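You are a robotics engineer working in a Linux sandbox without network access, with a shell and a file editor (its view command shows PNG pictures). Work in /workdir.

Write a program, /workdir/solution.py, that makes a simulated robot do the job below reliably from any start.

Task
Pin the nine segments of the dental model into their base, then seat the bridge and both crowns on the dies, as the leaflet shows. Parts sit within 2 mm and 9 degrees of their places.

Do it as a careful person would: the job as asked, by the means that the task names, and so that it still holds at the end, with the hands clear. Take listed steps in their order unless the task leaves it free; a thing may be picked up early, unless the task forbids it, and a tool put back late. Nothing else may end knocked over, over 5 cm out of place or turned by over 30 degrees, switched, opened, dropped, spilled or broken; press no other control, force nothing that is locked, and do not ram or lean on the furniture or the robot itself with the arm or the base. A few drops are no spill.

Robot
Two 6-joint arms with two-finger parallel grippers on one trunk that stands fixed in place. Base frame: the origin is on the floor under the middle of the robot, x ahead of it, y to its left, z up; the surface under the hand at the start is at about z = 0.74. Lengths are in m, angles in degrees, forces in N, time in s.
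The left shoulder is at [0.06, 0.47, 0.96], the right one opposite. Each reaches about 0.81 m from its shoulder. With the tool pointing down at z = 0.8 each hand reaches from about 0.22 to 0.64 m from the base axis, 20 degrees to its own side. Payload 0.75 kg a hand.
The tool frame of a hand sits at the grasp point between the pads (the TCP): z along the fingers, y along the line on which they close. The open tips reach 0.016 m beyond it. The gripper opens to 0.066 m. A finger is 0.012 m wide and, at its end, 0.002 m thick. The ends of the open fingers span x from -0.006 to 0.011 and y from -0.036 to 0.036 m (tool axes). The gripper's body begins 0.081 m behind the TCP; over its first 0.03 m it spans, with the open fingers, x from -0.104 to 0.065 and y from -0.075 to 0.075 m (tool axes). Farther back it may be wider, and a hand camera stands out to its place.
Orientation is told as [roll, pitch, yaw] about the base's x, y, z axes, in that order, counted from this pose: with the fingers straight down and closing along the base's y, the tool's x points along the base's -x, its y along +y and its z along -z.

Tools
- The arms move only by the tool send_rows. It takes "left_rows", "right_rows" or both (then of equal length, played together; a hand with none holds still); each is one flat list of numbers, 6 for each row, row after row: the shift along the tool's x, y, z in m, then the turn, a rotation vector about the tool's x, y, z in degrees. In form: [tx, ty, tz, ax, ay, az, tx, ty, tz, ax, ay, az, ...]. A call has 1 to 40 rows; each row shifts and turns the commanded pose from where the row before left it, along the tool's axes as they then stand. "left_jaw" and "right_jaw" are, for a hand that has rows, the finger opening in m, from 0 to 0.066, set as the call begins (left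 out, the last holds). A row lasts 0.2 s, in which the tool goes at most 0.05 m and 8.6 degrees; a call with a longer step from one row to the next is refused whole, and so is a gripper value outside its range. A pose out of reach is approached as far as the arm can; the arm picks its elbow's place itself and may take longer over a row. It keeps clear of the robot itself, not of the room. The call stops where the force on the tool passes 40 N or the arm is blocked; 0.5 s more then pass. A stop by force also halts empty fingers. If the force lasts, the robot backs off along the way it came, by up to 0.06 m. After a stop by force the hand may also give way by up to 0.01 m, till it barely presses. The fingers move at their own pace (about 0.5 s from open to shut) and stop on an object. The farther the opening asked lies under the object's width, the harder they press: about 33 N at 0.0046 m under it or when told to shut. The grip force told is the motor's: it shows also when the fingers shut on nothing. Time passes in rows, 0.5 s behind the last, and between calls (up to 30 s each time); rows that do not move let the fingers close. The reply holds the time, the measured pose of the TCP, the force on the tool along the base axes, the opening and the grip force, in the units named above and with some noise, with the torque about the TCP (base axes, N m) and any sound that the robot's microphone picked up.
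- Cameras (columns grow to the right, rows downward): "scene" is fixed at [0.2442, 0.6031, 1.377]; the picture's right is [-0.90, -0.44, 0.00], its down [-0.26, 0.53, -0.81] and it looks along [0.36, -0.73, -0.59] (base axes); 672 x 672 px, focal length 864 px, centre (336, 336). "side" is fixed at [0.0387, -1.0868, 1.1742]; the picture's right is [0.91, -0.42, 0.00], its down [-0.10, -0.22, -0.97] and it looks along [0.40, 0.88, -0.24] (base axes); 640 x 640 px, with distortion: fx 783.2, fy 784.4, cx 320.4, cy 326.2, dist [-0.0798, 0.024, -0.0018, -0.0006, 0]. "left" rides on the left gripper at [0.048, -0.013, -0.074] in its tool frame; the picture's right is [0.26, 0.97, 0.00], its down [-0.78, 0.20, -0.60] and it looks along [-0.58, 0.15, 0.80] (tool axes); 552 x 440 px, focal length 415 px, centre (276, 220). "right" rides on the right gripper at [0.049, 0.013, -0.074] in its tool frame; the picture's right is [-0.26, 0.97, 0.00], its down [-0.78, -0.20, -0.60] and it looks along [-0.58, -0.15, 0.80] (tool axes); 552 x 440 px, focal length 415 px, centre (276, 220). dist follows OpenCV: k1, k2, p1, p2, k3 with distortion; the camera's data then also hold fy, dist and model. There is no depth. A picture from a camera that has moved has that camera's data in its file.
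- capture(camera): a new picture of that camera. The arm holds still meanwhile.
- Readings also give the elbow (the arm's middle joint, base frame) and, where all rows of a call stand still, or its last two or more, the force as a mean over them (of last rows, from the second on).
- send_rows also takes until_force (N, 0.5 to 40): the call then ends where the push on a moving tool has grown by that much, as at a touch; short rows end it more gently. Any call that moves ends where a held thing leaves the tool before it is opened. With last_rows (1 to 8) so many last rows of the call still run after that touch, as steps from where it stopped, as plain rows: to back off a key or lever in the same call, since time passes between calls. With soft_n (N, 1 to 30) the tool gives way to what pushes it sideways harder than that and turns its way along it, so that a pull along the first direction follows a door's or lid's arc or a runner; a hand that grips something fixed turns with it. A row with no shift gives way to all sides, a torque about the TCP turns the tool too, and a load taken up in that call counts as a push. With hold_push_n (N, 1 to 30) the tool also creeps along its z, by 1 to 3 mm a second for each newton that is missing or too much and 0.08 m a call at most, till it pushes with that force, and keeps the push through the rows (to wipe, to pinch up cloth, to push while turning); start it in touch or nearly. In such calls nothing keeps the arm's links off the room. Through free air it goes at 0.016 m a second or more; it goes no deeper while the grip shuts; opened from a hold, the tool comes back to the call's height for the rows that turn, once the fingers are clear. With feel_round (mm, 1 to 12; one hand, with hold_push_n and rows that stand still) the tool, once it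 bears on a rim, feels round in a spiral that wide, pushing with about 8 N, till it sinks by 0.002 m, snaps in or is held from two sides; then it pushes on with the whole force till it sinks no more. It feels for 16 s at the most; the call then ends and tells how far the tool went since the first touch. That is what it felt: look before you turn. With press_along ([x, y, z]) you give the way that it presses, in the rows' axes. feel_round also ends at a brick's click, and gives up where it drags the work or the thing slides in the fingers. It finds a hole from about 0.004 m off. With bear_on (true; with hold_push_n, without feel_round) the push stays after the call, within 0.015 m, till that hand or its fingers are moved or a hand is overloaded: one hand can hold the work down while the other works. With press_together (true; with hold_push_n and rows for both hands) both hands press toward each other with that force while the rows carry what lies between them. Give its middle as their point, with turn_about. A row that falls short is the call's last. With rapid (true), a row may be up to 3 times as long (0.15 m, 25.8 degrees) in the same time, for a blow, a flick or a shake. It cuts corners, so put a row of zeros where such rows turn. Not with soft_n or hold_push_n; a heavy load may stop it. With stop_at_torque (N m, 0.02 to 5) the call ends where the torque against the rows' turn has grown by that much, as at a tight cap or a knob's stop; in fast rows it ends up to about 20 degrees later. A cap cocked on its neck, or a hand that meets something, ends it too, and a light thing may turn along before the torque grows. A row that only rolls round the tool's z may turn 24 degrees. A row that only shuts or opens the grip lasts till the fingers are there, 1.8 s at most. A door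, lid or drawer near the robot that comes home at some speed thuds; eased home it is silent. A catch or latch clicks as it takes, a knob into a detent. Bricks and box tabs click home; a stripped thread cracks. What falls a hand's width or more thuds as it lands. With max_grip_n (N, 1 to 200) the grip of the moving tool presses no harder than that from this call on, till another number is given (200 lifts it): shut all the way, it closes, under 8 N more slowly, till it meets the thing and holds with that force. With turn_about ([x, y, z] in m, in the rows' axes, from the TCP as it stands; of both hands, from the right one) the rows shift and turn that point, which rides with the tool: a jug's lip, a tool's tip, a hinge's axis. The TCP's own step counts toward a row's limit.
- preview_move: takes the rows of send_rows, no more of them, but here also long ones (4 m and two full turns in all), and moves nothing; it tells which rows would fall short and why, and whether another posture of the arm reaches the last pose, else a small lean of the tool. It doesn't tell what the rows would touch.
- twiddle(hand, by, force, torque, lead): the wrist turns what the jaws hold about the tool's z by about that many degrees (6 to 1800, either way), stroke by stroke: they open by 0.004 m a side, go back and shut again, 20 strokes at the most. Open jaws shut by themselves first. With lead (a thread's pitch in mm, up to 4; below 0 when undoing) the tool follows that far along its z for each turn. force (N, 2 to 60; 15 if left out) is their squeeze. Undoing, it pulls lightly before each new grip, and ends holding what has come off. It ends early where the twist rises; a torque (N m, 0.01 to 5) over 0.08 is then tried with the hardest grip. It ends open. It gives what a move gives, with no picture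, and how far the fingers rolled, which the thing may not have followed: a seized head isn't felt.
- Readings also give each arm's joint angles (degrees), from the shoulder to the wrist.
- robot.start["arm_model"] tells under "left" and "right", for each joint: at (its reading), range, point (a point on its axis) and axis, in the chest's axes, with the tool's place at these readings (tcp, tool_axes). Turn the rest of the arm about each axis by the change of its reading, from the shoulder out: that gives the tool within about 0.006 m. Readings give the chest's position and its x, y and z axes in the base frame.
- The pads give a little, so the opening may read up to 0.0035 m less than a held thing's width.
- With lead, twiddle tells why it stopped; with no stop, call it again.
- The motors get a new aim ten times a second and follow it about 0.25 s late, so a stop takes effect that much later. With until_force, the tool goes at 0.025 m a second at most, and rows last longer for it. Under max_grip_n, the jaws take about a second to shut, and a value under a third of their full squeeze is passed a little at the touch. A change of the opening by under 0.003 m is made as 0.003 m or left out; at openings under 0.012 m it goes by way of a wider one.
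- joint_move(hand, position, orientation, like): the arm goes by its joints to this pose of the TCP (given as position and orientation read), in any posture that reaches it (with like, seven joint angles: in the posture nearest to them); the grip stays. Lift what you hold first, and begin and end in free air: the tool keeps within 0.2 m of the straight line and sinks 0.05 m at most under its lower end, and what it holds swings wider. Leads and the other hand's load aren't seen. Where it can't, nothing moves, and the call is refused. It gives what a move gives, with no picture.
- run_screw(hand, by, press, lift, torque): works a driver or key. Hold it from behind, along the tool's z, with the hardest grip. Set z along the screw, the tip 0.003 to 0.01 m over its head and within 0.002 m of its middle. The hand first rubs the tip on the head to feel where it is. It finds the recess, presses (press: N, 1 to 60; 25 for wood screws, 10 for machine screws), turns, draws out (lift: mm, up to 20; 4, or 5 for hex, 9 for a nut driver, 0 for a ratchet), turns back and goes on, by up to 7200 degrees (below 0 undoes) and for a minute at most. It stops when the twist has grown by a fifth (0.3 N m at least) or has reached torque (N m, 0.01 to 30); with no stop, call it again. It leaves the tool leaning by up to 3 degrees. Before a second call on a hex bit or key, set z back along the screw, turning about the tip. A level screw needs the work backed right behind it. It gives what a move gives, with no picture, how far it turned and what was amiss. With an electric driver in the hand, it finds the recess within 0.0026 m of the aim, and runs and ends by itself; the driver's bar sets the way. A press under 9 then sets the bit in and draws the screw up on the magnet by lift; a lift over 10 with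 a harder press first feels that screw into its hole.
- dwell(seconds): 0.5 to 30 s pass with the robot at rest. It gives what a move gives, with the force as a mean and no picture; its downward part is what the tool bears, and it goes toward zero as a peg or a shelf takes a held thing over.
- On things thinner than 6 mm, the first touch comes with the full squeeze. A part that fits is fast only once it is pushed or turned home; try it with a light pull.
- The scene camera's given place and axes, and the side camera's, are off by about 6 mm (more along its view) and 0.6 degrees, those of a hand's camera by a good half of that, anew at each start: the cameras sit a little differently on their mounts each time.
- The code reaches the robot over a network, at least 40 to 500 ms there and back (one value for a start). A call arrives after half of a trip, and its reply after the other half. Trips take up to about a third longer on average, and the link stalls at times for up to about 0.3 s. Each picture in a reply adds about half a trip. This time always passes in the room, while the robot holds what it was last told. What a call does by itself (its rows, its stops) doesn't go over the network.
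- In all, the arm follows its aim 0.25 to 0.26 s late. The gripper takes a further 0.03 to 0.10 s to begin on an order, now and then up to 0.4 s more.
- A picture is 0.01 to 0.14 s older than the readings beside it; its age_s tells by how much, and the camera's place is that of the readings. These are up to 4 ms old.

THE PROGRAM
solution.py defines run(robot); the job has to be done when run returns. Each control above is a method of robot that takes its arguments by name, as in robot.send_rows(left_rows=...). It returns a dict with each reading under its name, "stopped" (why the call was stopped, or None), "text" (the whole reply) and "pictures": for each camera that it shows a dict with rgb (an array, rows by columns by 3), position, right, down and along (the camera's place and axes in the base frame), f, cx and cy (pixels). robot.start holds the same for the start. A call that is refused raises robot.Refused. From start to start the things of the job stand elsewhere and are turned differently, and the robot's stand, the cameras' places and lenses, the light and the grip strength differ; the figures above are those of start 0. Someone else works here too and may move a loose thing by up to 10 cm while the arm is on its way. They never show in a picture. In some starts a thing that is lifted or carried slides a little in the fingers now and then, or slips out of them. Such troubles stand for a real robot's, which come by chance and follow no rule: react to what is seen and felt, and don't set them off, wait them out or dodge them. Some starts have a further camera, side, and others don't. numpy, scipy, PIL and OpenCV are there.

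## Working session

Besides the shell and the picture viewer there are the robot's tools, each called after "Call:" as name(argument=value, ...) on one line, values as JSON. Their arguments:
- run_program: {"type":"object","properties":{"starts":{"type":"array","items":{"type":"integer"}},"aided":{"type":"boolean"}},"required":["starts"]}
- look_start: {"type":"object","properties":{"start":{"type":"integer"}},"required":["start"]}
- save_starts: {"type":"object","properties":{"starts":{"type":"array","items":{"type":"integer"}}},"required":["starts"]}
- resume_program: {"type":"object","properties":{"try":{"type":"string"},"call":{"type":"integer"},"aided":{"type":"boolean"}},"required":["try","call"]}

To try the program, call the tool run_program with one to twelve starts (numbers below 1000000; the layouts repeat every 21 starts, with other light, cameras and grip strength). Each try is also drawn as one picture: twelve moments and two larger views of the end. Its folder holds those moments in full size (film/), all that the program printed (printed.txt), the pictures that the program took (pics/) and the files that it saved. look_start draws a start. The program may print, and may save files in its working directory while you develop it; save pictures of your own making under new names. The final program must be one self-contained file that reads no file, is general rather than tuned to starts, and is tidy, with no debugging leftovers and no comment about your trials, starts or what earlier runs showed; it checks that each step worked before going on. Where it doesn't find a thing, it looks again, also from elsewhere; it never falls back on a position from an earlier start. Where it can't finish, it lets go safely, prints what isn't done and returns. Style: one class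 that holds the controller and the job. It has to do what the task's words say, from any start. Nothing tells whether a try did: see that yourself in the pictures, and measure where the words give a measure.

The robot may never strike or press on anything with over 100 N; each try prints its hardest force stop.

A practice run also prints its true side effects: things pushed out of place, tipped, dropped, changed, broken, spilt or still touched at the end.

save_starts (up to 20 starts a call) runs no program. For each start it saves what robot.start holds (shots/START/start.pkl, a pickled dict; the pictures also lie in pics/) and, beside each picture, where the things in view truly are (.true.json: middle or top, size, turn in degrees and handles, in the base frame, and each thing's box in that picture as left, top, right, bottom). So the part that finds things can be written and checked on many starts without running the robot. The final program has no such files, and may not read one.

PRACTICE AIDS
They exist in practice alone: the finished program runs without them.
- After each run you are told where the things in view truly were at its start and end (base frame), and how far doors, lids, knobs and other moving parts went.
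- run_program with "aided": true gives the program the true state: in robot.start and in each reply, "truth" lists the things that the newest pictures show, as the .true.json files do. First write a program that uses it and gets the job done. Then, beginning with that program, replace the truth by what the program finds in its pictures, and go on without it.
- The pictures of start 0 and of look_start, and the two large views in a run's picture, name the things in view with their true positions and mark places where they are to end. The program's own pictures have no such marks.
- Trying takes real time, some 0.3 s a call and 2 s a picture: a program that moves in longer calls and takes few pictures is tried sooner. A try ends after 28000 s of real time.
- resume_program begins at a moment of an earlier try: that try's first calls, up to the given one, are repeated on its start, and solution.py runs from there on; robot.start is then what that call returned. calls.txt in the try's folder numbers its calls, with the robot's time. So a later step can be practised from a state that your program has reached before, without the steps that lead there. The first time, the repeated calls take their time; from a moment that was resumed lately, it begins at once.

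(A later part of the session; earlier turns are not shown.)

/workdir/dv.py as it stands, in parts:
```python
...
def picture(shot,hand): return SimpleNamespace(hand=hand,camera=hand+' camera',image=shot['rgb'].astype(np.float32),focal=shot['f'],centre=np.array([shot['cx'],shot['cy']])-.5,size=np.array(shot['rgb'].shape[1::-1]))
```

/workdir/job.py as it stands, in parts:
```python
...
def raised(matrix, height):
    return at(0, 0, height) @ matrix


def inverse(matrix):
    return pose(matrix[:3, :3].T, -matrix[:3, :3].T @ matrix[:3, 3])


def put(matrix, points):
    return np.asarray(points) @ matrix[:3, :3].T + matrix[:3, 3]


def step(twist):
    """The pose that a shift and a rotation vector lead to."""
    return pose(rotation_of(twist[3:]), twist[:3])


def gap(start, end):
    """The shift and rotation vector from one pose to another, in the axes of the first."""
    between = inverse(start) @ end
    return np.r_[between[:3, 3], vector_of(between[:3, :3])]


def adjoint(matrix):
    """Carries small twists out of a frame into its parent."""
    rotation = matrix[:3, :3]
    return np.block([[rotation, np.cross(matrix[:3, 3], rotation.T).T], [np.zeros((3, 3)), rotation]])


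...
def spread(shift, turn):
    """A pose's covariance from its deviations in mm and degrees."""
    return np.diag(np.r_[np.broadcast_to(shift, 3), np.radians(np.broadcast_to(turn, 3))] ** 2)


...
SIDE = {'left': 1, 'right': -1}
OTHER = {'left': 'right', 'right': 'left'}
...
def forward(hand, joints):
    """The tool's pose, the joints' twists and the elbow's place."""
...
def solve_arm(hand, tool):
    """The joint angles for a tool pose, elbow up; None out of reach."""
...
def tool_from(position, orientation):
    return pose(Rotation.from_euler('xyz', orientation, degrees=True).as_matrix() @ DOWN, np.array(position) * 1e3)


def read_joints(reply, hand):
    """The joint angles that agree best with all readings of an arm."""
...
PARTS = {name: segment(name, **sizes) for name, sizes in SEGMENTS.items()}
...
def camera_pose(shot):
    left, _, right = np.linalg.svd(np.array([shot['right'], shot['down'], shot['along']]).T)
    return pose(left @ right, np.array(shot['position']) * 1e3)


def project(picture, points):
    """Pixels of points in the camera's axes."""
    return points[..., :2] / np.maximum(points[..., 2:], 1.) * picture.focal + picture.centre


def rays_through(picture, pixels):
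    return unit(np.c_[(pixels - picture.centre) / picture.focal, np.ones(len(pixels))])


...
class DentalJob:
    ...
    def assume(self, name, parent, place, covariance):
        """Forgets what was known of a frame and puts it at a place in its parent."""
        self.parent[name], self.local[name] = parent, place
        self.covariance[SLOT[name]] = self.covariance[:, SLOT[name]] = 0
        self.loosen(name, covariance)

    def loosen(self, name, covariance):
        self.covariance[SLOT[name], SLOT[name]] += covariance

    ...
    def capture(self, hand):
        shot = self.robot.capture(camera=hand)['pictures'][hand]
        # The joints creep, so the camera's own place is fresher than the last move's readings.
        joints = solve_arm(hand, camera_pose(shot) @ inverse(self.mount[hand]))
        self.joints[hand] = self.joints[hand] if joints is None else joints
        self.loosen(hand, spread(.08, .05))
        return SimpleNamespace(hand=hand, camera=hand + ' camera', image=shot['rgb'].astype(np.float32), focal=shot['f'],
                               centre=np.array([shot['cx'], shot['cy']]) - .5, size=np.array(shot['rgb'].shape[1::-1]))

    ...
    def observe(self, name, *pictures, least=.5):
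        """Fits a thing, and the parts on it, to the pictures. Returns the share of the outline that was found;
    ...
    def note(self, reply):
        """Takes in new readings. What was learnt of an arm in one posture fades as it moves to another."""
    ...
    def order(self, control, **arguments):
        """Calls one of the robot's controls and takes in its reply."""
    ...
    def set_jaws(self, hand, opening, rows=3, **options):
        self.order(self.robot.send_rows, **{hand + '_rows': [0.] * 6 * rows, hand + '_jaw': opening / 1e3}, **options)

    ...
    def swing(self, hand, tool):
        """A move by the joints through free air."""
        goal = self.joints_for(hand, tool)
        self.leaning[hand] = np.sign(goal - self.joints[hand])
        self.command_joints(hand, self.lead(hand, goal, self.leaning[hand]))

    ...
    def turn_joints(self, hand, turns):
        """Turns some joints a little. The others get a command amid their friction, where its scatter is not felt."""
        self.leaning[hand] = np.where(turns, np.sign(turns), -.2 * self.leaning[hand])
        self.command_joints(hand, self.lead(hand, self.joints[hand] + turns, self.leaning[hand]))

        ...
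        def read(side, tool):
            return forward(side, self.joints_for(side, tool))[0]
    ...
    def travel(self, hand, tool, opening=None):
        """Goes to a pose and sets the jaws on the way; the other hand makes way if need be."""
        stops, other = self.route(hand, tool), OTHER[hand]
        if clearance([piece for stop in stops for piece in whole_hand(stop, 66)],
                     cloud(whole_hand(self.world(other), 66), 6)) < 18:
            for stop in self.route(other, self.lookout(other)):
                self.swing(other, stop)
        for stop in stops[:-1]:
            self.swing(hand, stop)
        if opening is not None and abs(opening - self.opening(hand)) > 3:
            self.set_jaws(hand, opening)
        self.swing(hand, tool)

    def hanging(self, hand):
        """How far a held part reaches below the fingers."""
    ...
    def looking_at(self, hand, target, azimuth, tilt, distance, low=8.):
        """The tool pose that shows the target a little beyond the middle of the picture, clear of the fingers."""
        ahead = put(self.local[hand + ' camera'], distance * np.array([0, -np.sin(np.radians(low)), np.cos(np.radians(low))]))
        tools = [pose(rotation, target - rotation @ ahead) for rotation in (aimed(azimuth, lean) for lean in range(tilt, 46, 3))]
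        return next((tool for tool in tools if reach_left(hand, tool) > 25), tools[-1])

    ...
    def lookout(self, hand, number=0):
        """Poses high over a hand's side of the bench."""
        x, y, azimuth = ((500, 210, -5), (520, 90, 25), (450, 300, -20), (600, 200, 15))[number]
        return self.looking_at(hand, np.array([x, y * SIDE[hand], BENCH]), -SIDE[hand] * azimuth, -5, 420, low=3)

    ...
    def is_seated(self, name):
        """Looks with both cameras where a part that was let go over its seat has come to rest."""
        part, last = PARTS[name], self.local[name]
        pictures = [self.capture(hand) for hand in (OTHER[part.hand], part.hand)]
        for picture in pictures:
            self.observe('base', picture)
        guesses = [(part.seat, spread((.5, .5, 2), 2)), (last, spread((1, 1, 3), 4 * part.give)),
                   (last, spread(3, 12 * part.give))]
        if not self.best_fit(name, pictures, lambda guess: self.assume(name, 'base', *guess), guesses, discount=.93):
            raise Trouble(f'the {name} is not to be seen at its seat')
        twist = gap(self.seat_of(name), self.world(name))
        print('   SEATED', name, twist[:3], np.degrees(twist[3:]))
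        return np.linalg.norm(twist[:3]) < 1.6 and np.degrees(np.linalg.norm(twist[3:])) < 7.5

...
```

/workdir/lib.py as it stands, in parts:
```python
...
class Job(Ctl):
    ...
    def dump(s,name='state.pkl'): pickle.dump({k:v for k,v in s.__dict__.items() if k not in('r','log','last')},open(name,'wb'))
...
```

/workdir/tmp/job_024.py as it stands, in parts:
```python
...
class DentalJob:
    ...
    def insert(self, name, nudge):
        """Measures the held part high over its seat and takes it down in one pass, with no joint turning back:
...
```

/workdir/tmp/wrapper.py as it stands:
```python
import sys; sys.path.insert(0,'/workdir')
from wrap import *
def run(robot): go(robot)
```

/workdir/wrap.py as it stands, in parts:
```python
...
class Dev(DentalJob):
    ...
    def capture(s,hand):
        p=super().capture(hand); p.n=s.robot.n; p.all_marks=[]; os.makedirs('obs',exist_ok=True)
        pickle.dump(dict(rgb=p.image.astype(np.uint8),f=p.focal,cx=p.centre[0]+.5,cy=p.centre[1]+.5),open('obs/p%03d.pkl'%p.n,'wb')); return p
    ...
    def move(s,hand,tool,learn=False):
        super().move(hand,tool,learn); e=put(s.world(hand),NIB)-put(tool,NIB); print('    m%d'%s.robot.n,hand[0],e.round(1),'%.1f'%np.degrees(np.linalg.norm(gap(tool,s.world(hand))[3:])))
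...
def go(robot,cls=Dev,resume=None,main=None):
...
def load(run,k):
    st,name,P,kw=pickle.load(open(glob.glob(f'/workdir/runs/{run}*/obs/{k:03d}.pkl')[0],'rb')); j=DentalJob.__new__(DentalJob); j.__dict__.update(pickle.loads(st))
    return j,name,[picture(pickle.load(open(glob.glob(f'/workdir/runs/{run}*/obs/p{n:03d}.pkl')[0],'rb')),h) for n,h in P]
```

```bash
cd /workdir && cat > solution.py <<'E'
import sys; sys.path.insert(0,'/workdir')
from wrap import *
def main(j):
    R=j.robot.r
    def rel(h,rep,shot): return gap(j.mount[h],inverse(tool_from(rep[h+'_position'],rep[h+'_orientation']))@camera_pose(shot))
    def probe(tag,h):
        a=j.reply; s=R.capture(camera=h); b=R.dwell(seconds=.5); s2=R.capture(camera=h); c=R.dwell(seconds=.5)
        f=lambda g:str(np.r_[g[:3],np.degrees(g[3:])])
        print(tag,h[0],'jaw %.0f'%(c[h+'_grip_width']*1e3),f(rel(h,a,s['pictures'][h])),f(rel(h,b,s['pictures'][h])),f(rel(h,c,s2['pictures'][h])),list(a['pictures']),[k for k in s if k not in('pictures','text')])
        if h in a['pictures']: print('    own',f(rel(h,a,a['pictures'][h])))
    for h in ('right','left'):
        probe('start',h)
        j.travel(h,j.lookout(h,0)); probe('look0',h)
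        for w in (40,15,66): j.set_jaws(h,w); probe('look0',h)
        j.travel(h,j.looking_at(h,np.array([540,-30,784]),-SIDE[h]*35,22,220)); probe('base',h)
        for w in (40,66): j.set_jaws(h,w); probe('base',h)
        j.travel(h,j.lookout(h,2)); probe('look2',h)
def run(robot): go(robot,main=main)
E
```

```text
(no output)
```

Call:
run_program(starts=[12], aided=true)

```text
start 12: the program ran to its end; ended at 69 s after 93 calls; force stops 0; side effects: none; picture: runs/037_start12/film.png
truly, at the start (base frame, m): front teeth segment middle [0.505, 0.204, 0.768], turned -78.0 degrees; canine segment middle [0.511, 0.158, 0.768], turned -78.0 degrees; premolar segment middle [0.446, -0.112, 0.768], turned -66.0 degrees; blue die middle [0.49, -0.212, 0.767], turned -66.0 degrees; green die middle [0.518, 0.124, 0.767], turned -78.0 degrees; purple die middle [0.461, -0.144, 0.767], turned -66.0 degrees; bare ridge segment middle [0.504, -0.243, 0.763], turned -66.0 degrees; red die middle [0.492, 0.251, 0.767], turned -78.0 degrees; back molar segment middle [0.475, -0.177, 0.767], turned -66.0 degrees; gold crown middle [0.606, -0.196, 0.75], turned -107.0 degrees; white crown middle [0.58, -0.282, 0.75], turned -107.0 degrees; silver bridge middle [0.593, -0.239, 0.75], turned -17.0 degrees; die stand middle [0.475, -0.177, 0.751], turned -66.0 degrees; mixing tile middle [0.593, -0.239, 0.743], turned -107.0 degrees; die stand middle [0.505, 0.188, 0.751], turned -78.0 degrees; leaflet middle [0.792, -0.084, 0.873], turned -103.0 degrees
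truly, at the end (base frame, m): front teeth segment middle [0.505, 0.204, 0.768], turned -78.0 degrees; canine segment middle [0.511, 0.158, 0.768], turned -78.0 degrees; premolar segment middle [0.446, -0.112, 0.768], turned -66.0 degrees; blue die middle [0.49, -0.212, 0.767], turned -66.0 degrees; green die middle [0.518, 0.124, 0.767], turned -78.0 degrees; purple die middle [0.461, -0.144, 0.767], turned -66.0 degrees; bare ridge segment middle [0.504, -0.243, 0.763], turned -66.0 degrees; red die middle [0.492, 0.251, 0.767], turned -78.0 degrees; back molar segment middle [0.475, -0.177, 0.767], turned -66.0 degrees; gold crown middle [0.606, -0.196, 0.75], turned -107.0 degrees; white crown middle [0.58, -0.282, 0.75], turned -107.0 degrees; silver bridge middle [0.593, -0.239, 0.75], turned -17.0 degrees; die stand middle [0.475, -0.177, 0.751], turned -66.0 degrees; die stand middle [0.505, 0.188, 0.751], turned -78.0 degrees; mixing tile middle [0.593, -0.239, 0.743], turned -107.0 degrees
.01 -0.03] [ 0.16  0.52  0.19  0.07 -0.14 -0.02] [ 0.29  0.44  0.27  0.12 -0.09 -0.01] [] ['stopped', 'taken', 'truth'] cpu 2
```

```bash
cd /workdir && cat runs/037_start12/full.txt
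```

```text
start r jaw 66 [ 0.01 -0.01 -0.03 -0.05  0.03 -0.07] [-0.02 -0.14 -0.58  0.14 -0.07 -0.02] [ 0.06 -0.2  -0.   -0.07 -0.03 -0.01] ['scene', 'right', 'left', 'side'] ['stopped', 'taken', 'truth']
    own [-0.02 -0.09 -0.09 -0.05  0.02 -0.06]
look0 r jaw 66 [ 0.19  0.22 -0.21 -0.05  0.02 -0.02] [-0.06 -0.04 -0.02 -0.05  0.02 -0.02] [-0.01  0.06 -0.07 -0.06  0.05 -0.05] [] ['stopped', 'taken', 'truth']
look0 r jaw 40 [-0.07  0.11  0.18 -0.05  0.05 -0.05] [-0.2   0.05  0.16 -0.05  0.05 -0.05] [-0.2   0.11  0.07 -0.05  0.06 -0.03] [] ['stopped', 'taken', 'truth']
look0 r jaw 15 [ 0.02  0.18 -0.18 -0.04  0.   -0.04] [-0.11  0.12 -0.21 -0.04  0.   -0.04] [-0.11  0.18 -0.29 -0.04  0.01 -0.04] [] ['stopped', 'taken', 'truth']
look0 r jaw 66 [ 0.02  0.25 -0.19 -0.05 -0.01 -0.06] [-0.1   0.15 -0.14 -0.05 -0.01 -0.06] [-0.14  0.12 -0.27 -0.06  0.01 -0.05] [] ['stopped', 'taken', 'truth']
base r jaw 66 [ 0.05 -0.29  0.78 -0.13  0.18 -0.04] [-0.1   0.81  0.19 -0.05 -0.01  0.05] [-0.35  0.19  0.49 -0.07  0.05 -0.01] [] ['stopped', 'taken', 'truth']
base r jaw 40 [-0.42  0.25  0.39 -0.05  0.06 -0.01] [-0.43  0.47  0.36 -0.05  0.06 -0.01] [-0.31  0.46  0.36 -0.03 -0.02  0.03] [] ['stopped', 'taken', 'truth']
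base r jaw 66 [-0.29 -0.05  0.36 -0.07  0.    0.02] [-0.31  0.17  0.33 -0.07  0.    0.02] [-0.31  0.17  0.33 -0.05  0.01  0.01] [] ['stopped', 'taken', 'truth']
look2 r jaw 66 [-0.16 -0.05  0.19  0.   -0.02 -0.05] [ 1.35  0.12  0.21 -0.07  0.13 -0.06] [ 0.2  -0.09 -0.25 -0.03  0.03 -0.08] [] ['stopped', 'taken', 'truth']
start l jaw 66 [ 0.14  0.23 -0.06  0.05 -0.05 -0.03] [ 0.14  0.23 -0.06  0.05 -0.05 -0.03] [ 0.14  0.23 -0.06  0.05 -0.05 -0.03] [] ['stopped', 'taken', 'truth']
look0 l jaw 66 [ 0.38 -0.2   0.17  0.1  -0.08  0.04] [-0.01  0.21  0.03  0.   -0.05 -0.06] [ 0.02  0.39  0.15  0.04 -0.04 -0.05] [] ['stopped', 'taken', 'truth']
look0 l jaw 40 [ 0.39  0.17 -0.1   0.1  -0.09 -0.03] [ 0.29  0.08 -0.04  0.1  -0.09 -0.03] [ 0.26  0.16  0.01  0.1  -0.1  -0.03] [] ['stopped', 'taken', 'truth']
look0 l jaw 15 [ 0.26  0.4  -0.23  0.11 -0.11  0.  ] [ 0.13  0.25 -0.06  0.09 -0.03  0.06] [ 0.13  0.25 -0.06  0.08 -0.05  0.05] [] ['stopped', 'taken', 'truth']
look0 l jaw 66 [ 0.22  0.57  0.14  0.11 -0.1   0.  ] [ 0.21  0.51  0.23  0.11 -0.1   0.  ] [ 0.22  0.57  0.14  0.11 -0.11 -0.01] [] ['stopped', 'taken', 'truth']
base l jaw 66 [ 0.4   0.6   1.07  0.01 -0.1  -0.02] [ 0.68  0.2   0.29  0.19  0.03 -0.04] [ 0.54  0.19  0.49  0.1  -0.03 -0.03] [] ['stopped', 'taken', 'truth']
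base l jaw 40 [ 0.39  0.55  0.39  0.1  -0.09 -0.04] [ 0.58  0.44  0.37  0.1  -0.09 -0.04] [ 0.59  0.36  0.43  0.07 -0.1  -0.04] [] ['stopped', 'taken', 'truth']
base l jaw 66 [ 0.15  1.05  0.56  0.12 -0.09 -0.04] [ 0.21  0.99  0.45  0.12 -0.09 -0.04] [ 0.3   0.98  0.41  0.1  -0.1  -0.04] [] ['stopped', 'taken', 'truth']
look2 l jaw 66 [ 0.79 -0.05 -0.09  0.15  0.01 -0.03] [ 0.16  0.52  0.19  0.07 -0.14 -0.02] [ 0.29  0.44  0.27  0.12 -0.09 -0.01] [] ['stopped', 'taken', 'truth']
```

```bash
cd /workdir && cat > solution.py <<'E'
import sys; sys.path.insert(0,'/workdir')
from wrap import *
def main(j):
    R=j.robot.r; D=[]
    for h in ('left','right'):
        T=j.looking_at(h,np.array([540,-30,784]),-SIDE[h]*35,22,190); j.travel(h,T)
        for i in range(24):
            if i%3==0: j.move(h,raised(T,8)); j.move(h,T); kind='stroke'
            elif i%3==1: j.set_jaws(h,66); kind='zero'
            else: j.turn_joints(h,np.zeros(6)); kind='rest'
            a=j.reply; s1=R.capture(camera=h); b=R.dwell(seconds=1.); s2=R.capture(camera=h); c=R.dwell(seconds=.5); j.note(c)
            D.append((h,kind,a,s1,b,s2,c))
        j.travel(h,j.lookout(h,0))
    pickle.dump((j.mount,D),open('D.pkl','wb')); print('ok')
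def run(robot): go(robot,main=main)
E
```

```text
(no output)
```

Call:
run_program(starts=[12], aided=true)

```text
start 12: the program ran to its end; ended at 218 s after 283 calls; force stops 0; side effects: none; picture: runs/038_start12/film.png
truly, at the start (base frame, m): front teeth segment middle [0.505, 0.204, 0.768], turned -78.0 degrees; canine segment middle [0.511, 0.158, 0.768], turned -78.0 degrees; premolar segment middle [0.446, -0.112, 0.768], turned -66.0 degrees; blue die middle [0.49, -0.212, 0.767], turned -66.0 degrees; green die middle [0.518, 0.124, 0.767], turned -78.0 degrees; purple die middle [0.461, -0.144, 0.767], turned -66.0 degrees; bare ridge segment middle [0.504, -0.243, 0.763], turned -66.0 degrees; red die middle [0.492, 0.251, 0.767], turned -78.0 degrees; back molar segment middle [0.475, -0.177, 0.767], turned -66.0 degrees; gold crown middle [0.606, -0.196, 0.75], turned -107.0 degrees; white crown middle [0.58, -0.282, 0.75], turned -107.0 degrees; silver bridge middle [0.593, -0.239, 0.75], turned -17.0 degrees; die stand middle [0.475, -0.177, 0.751], turned -66.0 degrees; mixing tile middle [0.593, -0.239, 0.743], turned -107.0 degrees; die stand middle [0.505, 0.188, 0.751], turned -78.0 degrees; leaflet middle [0.792, -0.084, 0.873], turned -103.0 degrees
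truly, at the end (base frame, m): front teeth segment middle [0.505, 0.204, 0.768], turned -78.0 degrees; canine segment middle [0.511, 0.158, 0.768], turned -78.0 degrees; premolar segment middle [0.446, -0.112, 0.768], turned -66.0 degrees; blue die middle [0.49, -0.212, 0.767], turned -66.0 degrees; green die middle [0.518, 0.124, 0.767], turned -78.0 degrees; purple die middle [0.461, -0.144, 0.767], turned -66.0 degrees; bare ridge segment middle [0.504, -0.243, 0.763], turned -66.0 degrees; red die middle [0.492, 0.251, 0.767], turned -78.0 degrees; back molar segment middle [0.475, -0.177, 0.767], turned -66.0 degrees; gold crown middle [0.606, -0.196, 0.75], turned -107.0 degrees; white crown middle [0.58, -0.282, 0.75], turned -107.0 degrees; silver bridge middle [0.593, -0.239, 0.75], turned -17.0 degrees; die stand middle [0.475, -0.177, 0.751], turned -66.0 degrees; die stand middle [0.505, 0.188, 0.751], turned -78.0 degrees; mixing tile middle [0.593, -0.239, 0.743], turned -107.0 degrees
ok cpu 3
```

```bash
cd /workdir && cat > an12.py <<'E'
from dv import *
mount,D=pickle.load(open('runs/038_start12/D.pkl','rb'))
for h in('left','right'):
    rows=[];ref=None
    for hh,kind,a,s1,b,s2,c in D:
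        if hh!=h: continue
        sh=s2['pictures'][h]; C=camera_pose(sh); g=cv2.cvtColor(sh['rgb'],cv2.COLOR_RGB2GRAY).astype(np.float32)
        Tr=forward(h,read_joints(b,h))[0]; Tc=C@inverse(mount[h])
        p=picture(sh,h)
        if ref is None:
            ref=g; C0=C; P=np.array([540,-30,784.]); uv=project(p,put(inverse(C),P))
            # find the base in the picture
            bl=np.log(sh['rgb']+10.)@np.array([-.5,-.4,.9]); m=bl>np.percentile(bl,98.5); ys,xs=np.nonzero(m); uv=np.array([np.median(xs),np.median(ys)])
            r=C[:3,:3]@rays_through(p,uv[None])[0]; P=C[:3,3]+r*(778-C[2,3])/r[2]
            mask=np.zeros(g.shape,np.uint8); cv2.circle(mask,tuple(uv.astype(int).tolist()),110,1,-1); uv0=uv; print(uv,P)
        W=np.eye(2,3,dtype=np.float32); _,W=cv2.findTransformECC(ref,g,W,cv2.MOTION_AFFINE,(3,200,1e-6),mask,5)
        seen=W@np.r_[uv0,1]
        C2=C.copy(); C2[:3,3]=put(Tr,mount[h][:3,3])
        C3=Tr@mount[h]
        e=[(project(p,put(inverse(X),P))-seen)*np.linalg.norm(P-C[:3,3])/p.focal for X in(C,C2,C3)]
        rows.append(np.r_[e[0],e[1],e[2],gap(Tr,Tc)[:3],seen-uv0]); 
        if h=='left':print(kind[:4],rows[-1])
    print(h,np.std(rows,0))
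E
python3 an12.py
```

```text
[292.  49.] [490.82  -5.46 778.  ]
stro [ 0.   -0.    0.34  0.78  0.08  0.82 -0.65  0.4   0.07 -0.    0.  ]
zero [-0.17 -0.09  0.05  0.82 -0.12  0.85 -0.86  0.37  0.34  0.1   3.62]
rest [-0.13 -0.05 -0.09  0.78 -0.15  0.6  -0.6   0.18 -0.06 -0.64  1.81]
stro [ 0.14 -0.11  0.14  0.69  0.05  0.64 -0.66  0.15 -0.05 -3.28 -0.06]
zero [-0.08 -0.12 -0.16  0.77 -0.15  0.6  -0.72  0.13  0.06 -3.46  3.17]
rest [-0.09 -0.23  0.32  0.8   0.11  0.74 -0.76  0.53 -0.06 -3.94  3.13]
stro [ 0.45 -0.    0.43  0.59  0.14  0.64 -0.56  0.02 -0.01  1.88  0.18]
zero [-0.31 -0.2  -0.13  0.6  -0.45  0.66 -0.73  0.23  0.09 -3.03  2.83]
rest [-0.55 -0.22 -0.02  0.47 -0.21  0.41 -0.47  0.57  0.02 -4.86  4.51]
stro [-0.06  0.12  0.06  0.82  0.06  0.75 -0.56  0.26  0.09 -1.56 -1.42]
zero [-0.04 -0.06  0.01  0.64 -0.16  0.85 -0.69  0.12 -0.12 -1.62  2.37]
rest [ 0.01 -0.12  0.28  0.57  0.25  0.57 -0.53  0.39 -0.01  0.43  6.22]
stro [-0.51 -0.03 -0.2   0.8  -0.28  0.88 -0.72  0.48  0.1  -0.21  7.45]
zero [-0.25  0.2  -0.37  0.76 -0.57  0.59 -0.51 -0.05  0.2  -1.53  9.23]
rest [-0.29  0.31 -0.4   0.84 -0.64  0.67 -0.48 -0.06  0.2  -2.48  8.24]
stro [-0.   -0.04 -0.07  0.64 -0.18  0.71 -0.68  0.09  0.16  2.73  1.03]
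zero [-0.32 -0.07 -0.09  0.72 -0.23  0.75 -0.64  0.36 -0.07  2.3   4.17]
rest [-0.13  0.02  0.09  0.73 -0.01  0.63 -0.54  0.33  0.05  0.68  5.41]
stro [ 0.18 -0.07  0.25  0.8   0.09  0.76 -0.65  0.17 -0.29 -2.1  -3.11]
zero [-0.33 -0.01  0.13  0.6   0.06  0.54 -0.42  0.53  0.12 -2.67  0.83]
rest [ 0.   -0.21  0.05  0.55 -0.02  0.51 -0.64  0.2   0.08 -2.09  2.16]
stro [ 0.28 -0.07  0.32  0.48  0.17  0.48 -0.45  0.08 -0.11 -1.64 -1.48]
zero [ 0.17 -0.07  0.02  0.53 -0.17  0.43 -0.62 -0.04  0.38 -2.88  1.39]
rest [ 0.15 -0.11  0.23  0.71  0.12  0.62 -0.73  0.23  0.34 -3.53  0.78]
left [0.24 0.12 0.21 0.11 0.23 0.13 0.11 0.18 0.15 1.99 3.06]
[255.5  73. ] [501.83 -52.26 778.  ]
right [0.16 0.15 0.14 0.13 0.1  0.14 0.15 0.17 0.13 1.74 2.77]
```

```bash
cd /workdir && cat > an13.py <<'E'
from dv import *
mount,D=pickle.load(open('runs/038_start12/D.pkl','rb'))
for h,kind,a,s1,b,s2,c in D[:9]+D[24:36]:
    F=lambda r:forward(h,read_joints(r,h))[0]; G=lambda s:camera_pose(s['pictures'][h])@inverse(mount[h])
    print(h[0],kind[:4],a['t'],s1['taken'],b['t'],c['t'],'ab',(F(b)-F(a))[:3,3],'bc',(F(c)-F(b))[:3,3],'s12',(G(s2)-G(s1))[:3,3],'a-s1',(G(s1)-F(a))[:3,3],'b-s2',(G(s2)-F(b))[:3,3])
E
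python3 an13.py
```

```text
l stro 5.6  7.2 8.4 ab [-0.21 -0.22 -0.95] bc [-0.19  0.1  -0.39] s12 [-0.36 -0.04 -0.85] a-s1 [ 0.9  -0.21  0.08] b-s2 [ 0.75 -0.03  0.17]
l zero 9.6  11.2 12.4 ab [-0.2   0.02 -0.47] bc [-0.03  0.03 -0.37] s12 [-0.14  0.01 -0.46] a-s1 [ 0.9  -0.21 -0.01] b-s2 [ 0.97 -0.23 -0.  ]
l rest 13.2  14.9 16.0 ab [-0.09 -0.    0.18] bc [ 0.01 -0.01  0.09] s12 [-0.    0.    0.09] a-s1 [ 0.46 -0.17  0.36] b-s2 [ 0.55 -0.16  0.28]
l stro 18.4  20.1 21.3 ab [-0.11  0.02 -0.39] bc [-0.1   0.12 -0.29] s12 [-0.23  0.03 -0.55] a-s1 [ 0.68 -0.23  0.45] b-s2 [ 0.57 -0.22  0.29]
l zero 22.4  24.1 25.3 ab [-0.14  0.04 -0.46] bc [-0.29 -0.22 -0.18] s12 [-0.12  0.03 -0.44] a-s1 [ 0.62 -0.28  0.19] b-s2 [ 0.64 -0.3   0.21]
l rest 26.1  27.7 28.9 ab [ 0.02 -0.11  0.19] bc [ 0.01 -0.01  0.09] s12 [ 0.01 -0.01  0.23] a-s1 [ 0.87 -0.06  0.31] b-s2 [0.86 0.04 0.34]
l stro 31.3  33.0 34.1 ab [ 0.08  0.13 -0.63] bc [-0.01  0.19 -0.3 ] s12 [-0.02  0.25 -0.55] a-s1 [ 0.53 -0.39  0.14] b-s2 [ 0.43 -0.28  0.22]
l zero 35.3  37.0 38.1 ab [ 0.8   0.99 -1.8 ] bc [-0.02  0.11 -0.28] s12 [ 0.99  0.99 -1.91] a-s1 [ 0.52 -0.21  0.29] b-s2 [ 0.71 -0.22  0.19]
l rest 38.9  40.6 41.7 ab [ 0.11 -0.    0.19] bc [ 0.   -0.09  0.1 ] s12 [ 0.12 -0.02  0.24] a-s1 [0.67 0.22 0.1 ] b-s2 [0.69 0.21 0.15]
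r stro 114.0  115.7 116.8 ab [-0.21 -0.29 -0.69] bc [-0.13 -0.21 -0.37] s12 [-0.12 -0.26 -0.56] a-s1 [ 0.36  0.22 -0.28] b-s2 [ 0.45  0.25 -0.14]
r zero 118.0  119.7 120.8 ab [-0.03 -0.23 -0.37] bc [-0.  -0.1 -0.1] s12 [-0.01 -0.25 -0.34] a-s1 [ 0.27 -0.45 -0.08] b-s2 [ 0.29 -0.47 -0.05]
r rest 121.6  123.3 124.5 ab [0.02 0.13 0.36] bc [0.11 0.2  0.3 ] s12 [0.12 0.23 0.35] a-s1 [ 0.44 -0.36  0.01] b-s2 [ 0.55 -0.25  0.  ]
r stro 126.9  128.6 129.7 ab [-0.24 -0.1  -0.62] bc [-0.12 -0.12 -0.3 ] s12 [-0.12 -0.29 -0.32] a-s1 [ 0.37 -0.1  -0.33] b-s2 [ 0.49 -0.29 -0.04]
r zero 130.9  132.6 133.7 ab [-0.22 -0.12 -0.38] bc [-0.17 -0.08 -0.04] s12 [-0.22  0.09 -0.52] a-s1 [ 0.48 -0.37  0.12] b-s2 [ 0.48 -0.15 -0.03]
r rest 134.5  136.2 137.3 ab [ 0.02 -0.    0.09] bc [ 0.   -0.09 -0.01] s12 [-0.09 -0.09  0.11] a-s1 [ 0.46 -0.2  -0.12] b-s2 [ 0.34 -0.29 -0.09]
r stro 139.8  141.5 142.7 ab [ 0.08 -0.14 -0.61] bc [-0.17 -0.35 -0.22] s12 [-0.12 -0.24 -0.46] a-s1 [ 0.57 -0.1  -0.27] b-s2 [ 0.36 -0.2  -0.11]
r zero 143.8  145.5 146.7 ab [ 0.01 -0.07 -0.71] bc [-0.1  -0.12 -0.28] s12 [-0.12 -0.24 -0.45] a-s1 [ 0.54 -0.1  -0.21] b-s2 [ 0.4  -0.27  0.04]
r rest 147.5  149.1 150.3 ab [-0.08 -0.09 -0.01] bc [-0.09  0.   -0.02] s12 [-0.1 -0.  -0. ] a-s1 [ 0.6  -0.41 -0.05] b-s2 [ 0.57 -0.32 -0.04]
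r stro 152.7  154.4 155.6 ab [-0.05 -0.64 -2.23] bc [-0.02 -0.11 -0.42] s12 [-0.05 -0.62 -1.98] a-s1 [ 0.84 -0.33 -0.45] b-s2 [ 0.84 -0.31 -0.2 ]
r zero 156.7  158.4 159.6 ab [-0.22 -0.13 -0.39] bc [-0.08 -0.18 -0.12] s12 [-0.53 -0.04 -0.36] a-s1 [ 0.54 -0.42 -0.2 ] b-s2 [ 0.24 -0.33 -0.17]
r rest 160.4  162.0 163.2 ab [0.02 0.02 0.07] bc [ 0.01 -0.08  0.07] s12 [0.01 0.02 0.13] a-s1 [ 0.26 -0.31 -0.32] b-s2 [ 0.25 -0.31 -0.26]
```

```bash
cd /workdir && cp job.py tmp/job_034.py && python3 - <<'E'
s=open('job.py').read()
def rep(a,b):
    global s
    assert s.count(a)==1,(s.count(a),a)
    s=s.replace(a,b)
rep('''        # The joints creep, so the camera's own place is fresher than the last move's readings.
        joints = solve_arm(hand, camera_pose(shot) @ inverse(self.mount[hand]))
        self.joints[hand] = self.joints[hand] if joints is None else joints
        self.loosen(hand, spread(.08, .05))
''','''        # The camera's place differs a little from the readings. A large difference means that a joint has slipped since.
        tool, twists, _ = forward(hand, self.joints[hand])
        drift = gap(tool, camera_pose(shot) @ inverse(self.mount[hand]))
        size = np.linalg.norm(drift[:3])
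        self.mount[hand] = step(.3 * drift / max(size, 1)) @ self.mount[hand]
        slip = np.clip((size - .8) / .6, 0, 1) * adjoint(tool) @ drift
        self.joints[hand] = self.joints[hand] + np.linalg.lstsq(twists, slip, rcond=None)[0]
        self.loosen(hand, spread(.12, .05))
''')
rep('''            self.set_jaws(hand, opening)
        self.swing(hand, tool)
''','''            self.set_jaws(hand, opening)
        self.swing(hand, tool)
        self.order(self.robot.dwell, seconds=.5)
''')
rep('''        """Looks with both cameras where a part that was let go over its seat has come to rest."""
        part, last = PARTS[name], self.local[name]
        pictures = [self.capture(hand) for hand in (OTHER[part.hand], part.hand)]
        for picture in pictures:
            self.observe('base', picture)
''','''        """Has the watching hand look where a part that was let go over its seat has come to rest."""
        part, last = PARTS[name], self.local[name]
        pictures = [self.capture(OTHER[part.hand])]
        self.assume(name, 'base', part.seat, spread(3, 5))
        self.observe('base', *pictures)
''')
open('job.py','w').write(s)
E
cp tmp/wrapper.py solution.py
```

```text
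(no output)
```

Call:
run_program(starts=[0,19,1,20], aided=true)

```text
start 0: the program ran to its end; ended at 865 s after 885 calls; force stops 0; side effects: none; picture: runs/039_start0/film.png
truly, at the start (base frame, m): front teeth segment middle [0.59, 0.203, 0.768], turned -57.0 degrees; canine segment middle [0.613, 0.162, 0.768], turned -57.0 degrees; premolar segment middle [0.5, -0.177, 0.768], turned -85.0 degrees; blue die middle [0.51, -0.286, 0.767], turned -85.0 degrees; green die middle [0.632, 0.133, 0.767], turned -57.0 degrees; purple die middle [0.503, -0.212, 0.767], turned -85.0 degrees; bare ridge segment middle [0.513, -0.319, 0.763], turned -85.0 degrees; red die middle [0.561, 0.242, 0.767], turned -57.0 degrees; back molar segment middle [0.507, -0.248, 0.767], turned -85.0 degrees; gold crown middle [0.598, -0.21, 0.75], turned -87.0 degrees; white crown middle [0.603, -0.3, 0.75], turned -87.0 degrees; silver bridge middle [0.601, -0.255, 0.75], turned 3.0 degrees; die stand middle [0.507, -0.248, 0.751], turned -85.0 degrees; die stand middle [0.596, 0.187, 0.751], turned -57.0 degrees; mixing tile middle [0.6, -0.255, 0.743], turned -87.0 degrees
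truly, at the end (base frame, m): front teeth segment middle [0.517, -0.033, 0.79], turned -75.0 degrees; canine segment middle [0.523, -0.014, 0.79], turned -143.0 degrees; premolar segment middle [0.533, -0.009, 0.79], turned -158.0 degrees; blue die middle [0.546, -0.004, 0.789], turned -168.0 degrees; green die middle [0.558, -0.003, 0.789], turned -177.0 degrees; purple die middle [0.53, -0.05, 0.789], turned -26.0 degrees; bare ridge segment middle [0.537, -0.053, 0.785], turned -18.0 degrees; red die middle [0.546, -0.056, 0.789], turned -12.0 degrees; back molar segment middle [0.56, -0.057, 0.789], turned -2.0 degrees; gold crown middle [0.598, -0.21, 0.75], turned -87.0 degrees; white crown middle [0.603, -0.3, 0.75], turned -87.0 degrees; silver bridge middle [0.539, -0.053, 0.803], turned -19.0 degrees; die stand middle [0.506, -0.248, 0.751], turned -85.0 degrees; die stand middle [0.574, 0.211, 0.751], turned -76.0 degrees; mixing tile middle [0.6, -0.255, 0.743], turned -87.0 degrees
Not done: silver bridge, gold crown, white crown. cpu 123

start 19: the program ran to its end; ended at 623 s after 623 calls; force stops 0; side effects: none; picture: runs/039_start19/film.png
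truly, at the start (base frame, m): front teeth segment middle [0.417, 0.172, 0.768], turned -107.0 degrees; canine segment middle [0.4, 0.129, 0.768], turned -107.0 degrees; premolar segment middle [0.457, -0.164, 0.768], turned -83.0 degrees; blue die middle [0.47, -0.273, 0.767], turned -83.0 degrees; green die middle [0.39, 0.096, 0.767], turned -107.0 degrees; purple die middle [0.461, -0.199, 0.767], turned -83.0 degrees; bare ridge segment middle [0.474, -0.306, 0.763], turned -83.0 degrees; red die middle [0.428, 0.22, 0.767], turned -107.0 degrees; back molar segment middle [0.465, -0.235, 0.767], turned -83.0 degrees; gold crown middle [0.55, -0.192, 0.75], turned -59.0 degrees; white crown middle [0.597, -0.269, 0.75], turned -59.0 degrees; silver bridge middle [0.574, -0.23, 0.75], turned 31.0 degrees; die stand middle [0.409, 0.158, 0.751], turned -107.0 degrees; die stand middle [0.466, -0.235, 0.751], turned -83.0 degrees; mixing tile middle [0.573, -0.23, 0.743], turned -59.0 degrees; leaflet middle [0.75, 0.101, 0.873], turned -74.0 degrees
truly, at the end (base frame, m): front teeth segment middle [0.517, -0.033, 0.79], turned -75.0 degrees; canine segment middle [0.523, -0.014, 0.79], turned -144.0 degrees; premolar segment middle [0.533, -0.009, 0.79], turned -157.0 degrees; blue die middle [0.469, -0.273, 0.767], turned -81.0 degrees; green die middle [0.39, 0.097, 0.767], turned -107.0 degrees; purple die middle [0.53, -0.05, 0.789], turned -27.0 degrees; bare ridge segment middle [0.453, -0.257, 0.765], turned -116.0 degrees; red die middle [0.429, 0.22, 0.767], turned -107.0 degrees; back molar segment middle [0.464, -0.235, 0.767], turned -81.0 degrees; gold crown middle [0.55, -0.192, 0.75], turned -59.0 degrees; white crown middle [0.597, -0.269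, 0.75], turned -59.0 degrees; silver bridge middle [0.574, -0.23, 0.75], turned 31.0 degrees; die stand middle [0.409, 0.159, 0.751], turned -107.0 degrees; die stand middle [0.465, -0.235, 0.751], turned -83.0 degrees; mixing tile middle [0.573, -0.23, 0.743], turned -59.0 degrees; leaflet middle [0.75, 0.101, 0.873], turned -74.0 degrees
Not done: bare ridge segment, blue die, red die, green die, back molar segment, silver bridge, gold crown, white crown. cpu 67

start 1: the program ran to its end; ended at 1000 s after 1057 calls; force stops 0; side effects: none; picture: runs/039_start1/film.png
truly, at the start (base frame, m): front teeth segment middle [0.59, 0.222, 0.768], turned -106.0 degrees; canine segment middle [0.574, 0.178, 0.768], turned -106.0 degrees; premolar segment middle [0.407, -0.116, 0.768], turned -86.0 degrees; blue die middle [0.416, -0.225, 0.767], turned -86.0 degrees; green die middle [0.564, 0.145, 0.767], turned -106.0 degrees; purple die middle [0.41, -0.151, 0.767], turned -86.0 degrees; bare ridge segment middle [0.418, -0.258, 0.763], turned -86.0 degrees; red die middle [0.601, 0.27, 0.767], turned -106.0 degrees; back molar segment middle [0.413, -0.187, 0.767], turned -86.0 degrees; gold crown middle [0.577, -0.194, 0.75], turned -114.0 degrees; white crown middle [0.541, -0.277, 0.75], turned -114.0 degrees; silver bridge middle [0.559, -0.236, 0.75], turned -24.0 degrees; die stand middle [0.413, -0.187, 0.751], turned -86.0 degrees; mixing tile middle [0.559, -0.235, 0.743], turned -114.0 degrees; die stand middle [0.582, 0.207, 0.751], turned -106.0 degrees
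truly, at the end (base frame, m): front teeth segment middle [0.517, -0.033, 0.79], turned -75.0 degrees; canine segment middle [0.523, -0.015, 0.79], turned -144.0 degrees; premolar segment middle [0.533, -0.009, 0.79], turned -157.0 degrees; blue die middle [0.546, -0.005, 0.789], turned -168.0 degrees; green die middle [0.558, -0.003, 0.789], turned -176.0 degrees; purple die middle [0.529, -0.05, 0.789], turned -27.0 degrees; bare ridge segment middle [0.537, -0.053, 0.785], turned -19.0 degrees; red die middle [0.546, -0.056, 0.789], turned -12.0 degrees; back molar segment middle [0.56, -0.057, 0.789], turned -4.0 degrees; gold crown middle [0.546, -0.005, 0.803], turned -164.0 degrees; white crown middle [0.557, -0.003, 0.803], turned -174.0 degrees; silver bridge middle [0.538, -0.053, 0.803], turned -19.0 degrees; die stand middle [0.412, -0.188, 0.751], turned -86.0 degrees; die stand middle [0.581, 0.208, 0.751], turned -107.0 degrees; mixing tile middle [0.559, -0.235, 0.743], turned -114.0 degrees
All twelve parts are seated. cpu 149

start 20: the program ran to its end; ended at 696 s after 674 calls; force stops 0; side effects: none; picture: runs/039_start20/film.png
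truly, at the start (base frame, m): front teeth segment middle [0.513, 0.165, 0.768], turned -53.0 degrees; canine segment middle [0.538, 0.125, 0.768], turned -53.0 degrees; premolar segment middle [0.427, -0.087, 0.768], turned -101.0 degrees; blue die middle [0.406, -0.194, 0.767], turned -101.0 degrees; green die middle [0.558, 0.098, 0.767], turned -53.0 degrees; purple die middle [0.42, -0.121, 0.767], turned -101.0 degrees; bare ridge segment middle [0.4, -0.227, 0.763], turned -101.0 degrees; red die middle [0.481, 0.202, 0.767], turned -53.0 degrees; back molar segment middle [0.414, -0.157, 0.767], turned -101.0 degrees; gold crown middle [0.567, -0.154, 0.75], turned -114.0 degrees; white crown middle [0.531, -0.237, 0.75], turned -114.0 degrees; silver bridge middle [0.55, -0.196, 0.75], turned -24.0 degrees; die stand middle [0.414, -0.157, 0.751], turned -101.0 degrees; die stand middle [0.52, 0.15, 0.751], turned -53.0 degrees; mixing tile middle [0.549, -0.195, 0.743], turned -114.0 degrees
truly, at the end (base frame, m): front teeth segment middle [0.517, -0.033, 0.79], turned -75.0 degrees; canine segment middle [0.523, -0.015, 0.79], turned -144.0 degrees; premolar segment middle [0.533, -0.009, 0.79], turned -159.0 degrees; blue die middle [0.546, -0.005, 0.789], turned -167.0 degrees; green die middle [0.558, 0.098, 0.767], turned -53.0 degrees; purple die middle [0.53, -0.05, 0.789], turned -27.0 degrees; bare ridge segment middle [0.537, -0.053, 0.785], turned -20.0 degrees; red die middle [0.546, -0.056, 0.789], turned -12.0 degrees; back molar segment middle [0.413, -0.158, 0.767], turned -101.0 degrees; gold crown middle [0.567, -0.154, 0.75], turned -114.0 degrees; white crown middle [0.531, -0.237, 0.75], turned -114.0 degrees; silver bridge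 middle [0.55, -0.196, 0.75], turned -24.0 degrees; die stand middle [0.413, -0.158, 0.751], turned -101.0 degrees; die stand middle [0.519, 0.151, 0.751], turned -53.0 degrees; mixing tile middle [0.549, -0.195, 0.743], turned -114.0 degrees
Not done: green die, back molar segment, silver bridge, gold crown, white crown. cpu 82
```

```bash
cd /workdir && python3 sm.py 039
```

```text
039_start0   o19 c47l left FAIL 0.21/323 [0. 0. 0.] [0. 0. 0.] 0.4s   o20 c47l left FAIL 0.15/321 [0. 0. 0.] [0. 0. 0.] 0.4s   o22 c47l left FAIL 0.22/276 [0. 0. 0.] [0. 0. 0.] 0.4s   o23 c47l left FAIL 0.30/372 [0. 0. 0.] [0. 0. 0.] 0.4s   o24 c47l left FAIL 0.31/368 [0. 0. 0.] [0. 0. 0.] 0.4s
   green@548 <## turning left stand 553> <## moved 565 left stand (array([595., 188., 751.]), -56.0) -> [589. 191. 751.] -61.0 0> <## moved 566 left stand (array([589., 191., 751.]), -61.0) -> [584. 198. 751.] -66.0 0> <## moved 567 left stand (array([584., 198., 751.]), -66.0) -> [580. 205. 751.] -70.0 1> <## moved 568 left stand (array([580., 205., 751.]), -70.0) -> [575. 211. 751.] -76.0 0> g w5.1/6.4 | a3(-0.1,-0.3) e-3.1 IN(0.3,-0.3) r2.9 rel4.2 S[0.1 -0.2 0.1|-1 -0 1]
   silver@716 g g w9.0/10.1 | a4(0.3,0.3) e-3.4 IN(-0.2,-0.4) r1.0 rel1.5 S[0.2 0.1 -1.9|-0 -4 -4] <## pressing silver bridge 783> S[1.4 2.5 -1.2|-0 -9 9] <Trying again: the silver bridge is not where it was.> <Trying again: the silver bridge is not where it was.> <Trying again: the silver bridge is not where it was.> <Trying again: the silver bridge is not where it was.> <Trying again: the silver bridge is not where it was.> <Giving up: the silver bridge could not be fitted.>
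   ok: fr2/1 ca1/1 pu1/1 pr1/1 ba1/1 bl1/1 re1/1 ba1/1
039_start1   o19 c52l left FAIL 0.18/170 [0. 0. 0.] [0. 0. 0.] 0.3s   o20 c52l left FAIL 0.11/361 [0. 0. 0.] [0. 0. 0.] 0.4s   o21 c52l left FAIL 0.10/366 [0. 0. 0.] [0. 0. 0.] 0.4s   o22 c52l left FAIL 0.07/328 [0. 0. 0.] [0. 0. 0.] 0.4s
   green@579 g g g g w4.6/6.4 | a4(0.1,-0.2) e-2.1 IN(-0.0,-0.4) r4.1 rel4.9 S[-0.1 -0.1 0.0|-0 -0 1]
   gold@818 g w8.7/10.1 | a5(-0.1,0.3) e-1.3 | a2(-0.1,-0.1) e-3.4 <Trying again: the gold crown is not to be seen at its seat.> | a5(0.2,0.1) e-4.0 <Trying again: the gold crown is not to be seen at its seat.> | a3(0.5,-0.1) e-1.7 IN(0.3,-0.0) r0.0 rel1.6 S[1.3 -0.9 -1.5|1 -0 0] <## pressing gold crown 967> S[-0.4 -0.1 0.3|-0 -0 0]
   ok: fr2/1 ca1/1 pu2/1 pr1/1 ba1/1 bl2/1 re2/1 ba2/1 si1/1 wh1/1
039_start19
   front@51 g g g g w5.3/6.5 | a10(0.2,0.3) e-2.5 IN(-0.4,-0.2) r0.0 rel5.1 S[-0.1 0.1 -0.0|-0 -0 -0]
   canine@164 g g g g g g g <Trying again: the fingers get no hold on the canine segment.> g g g g g g g <Trying again: the fingers get no hold on the canine segment.> g w4.9/7.2 | a6(-0.0,0.1) e-1.1 e-2.9 IN(0.0,-0.5) r8.2 rel6.5 S[0.1 -0.1 -0.3|-0 -0 -0]
   purple@350 g g g g w2.2/3.6 | a8(0.5,0.1) e-2.4 IN(0.1,-0.7) r2.9 rel1.3 S[0.1 -0.0 0.1|-1 -0 -1]
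   premolar@458 g g g g w7.3/9.0 | a5(0.5,0.2) e-2.0 IN(0.5,-0.2) r0.0 rel3.7 S[-0.1 0.1 -0.0|1 -0 0]
   bare@549 g w13.8/15.1 <Trying again: the bare ridge segment is not to be seen at its seat.> <Trying again: a pose is out of the right arm's reach.> <Trying again: a pose is out of the right arm's reach.> <Trying again: a pose is out of the right arm's reach.> <Trying again: a pose is out of the right arm's reach.> <Trying again: a pose is out of the right arm's reach.> <Giving up: the bare ridge segment could not be fitted.>
   ok:
039_start20   o6 c8r right FAIL 0.71/264 [0. 0. 0.] [0. 0. 0.] 0.4s   o19 c51l left FAIL 0.27/388 [0. 0. 0.] [0. 0. 0.] 0.4s   o22 c51l left FAIL 0.33/303 [0. 0. 0.] [0. 0. 0.] 0.4s   o23 c51l left FAIL 0.11/273 [0. 0. 0.] [0. 0. 0.] 0.4s   o24 c51l left FAIL 0.27/400 [0. 0. 0.] [0. 0. 0.] 0.4s
   green@563 <Trying again: a pose is out of the left arm's reach.> <Trying again: a pose is out of the left arm's reach.> <Trying again: a pose is out of the left arm's reach.> <Trying again: a pose is out of the left arm's reach.> <Trying again: a pose is out of the left arm's reach.> <Trying again: a pose is out of the left arm's reach.> <Giving up: the green die could not be fitted.>
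   ok: fr1/1 ca1/1 pu2/1 pr1/1 ba1/1 bl1/1 re1/1
```

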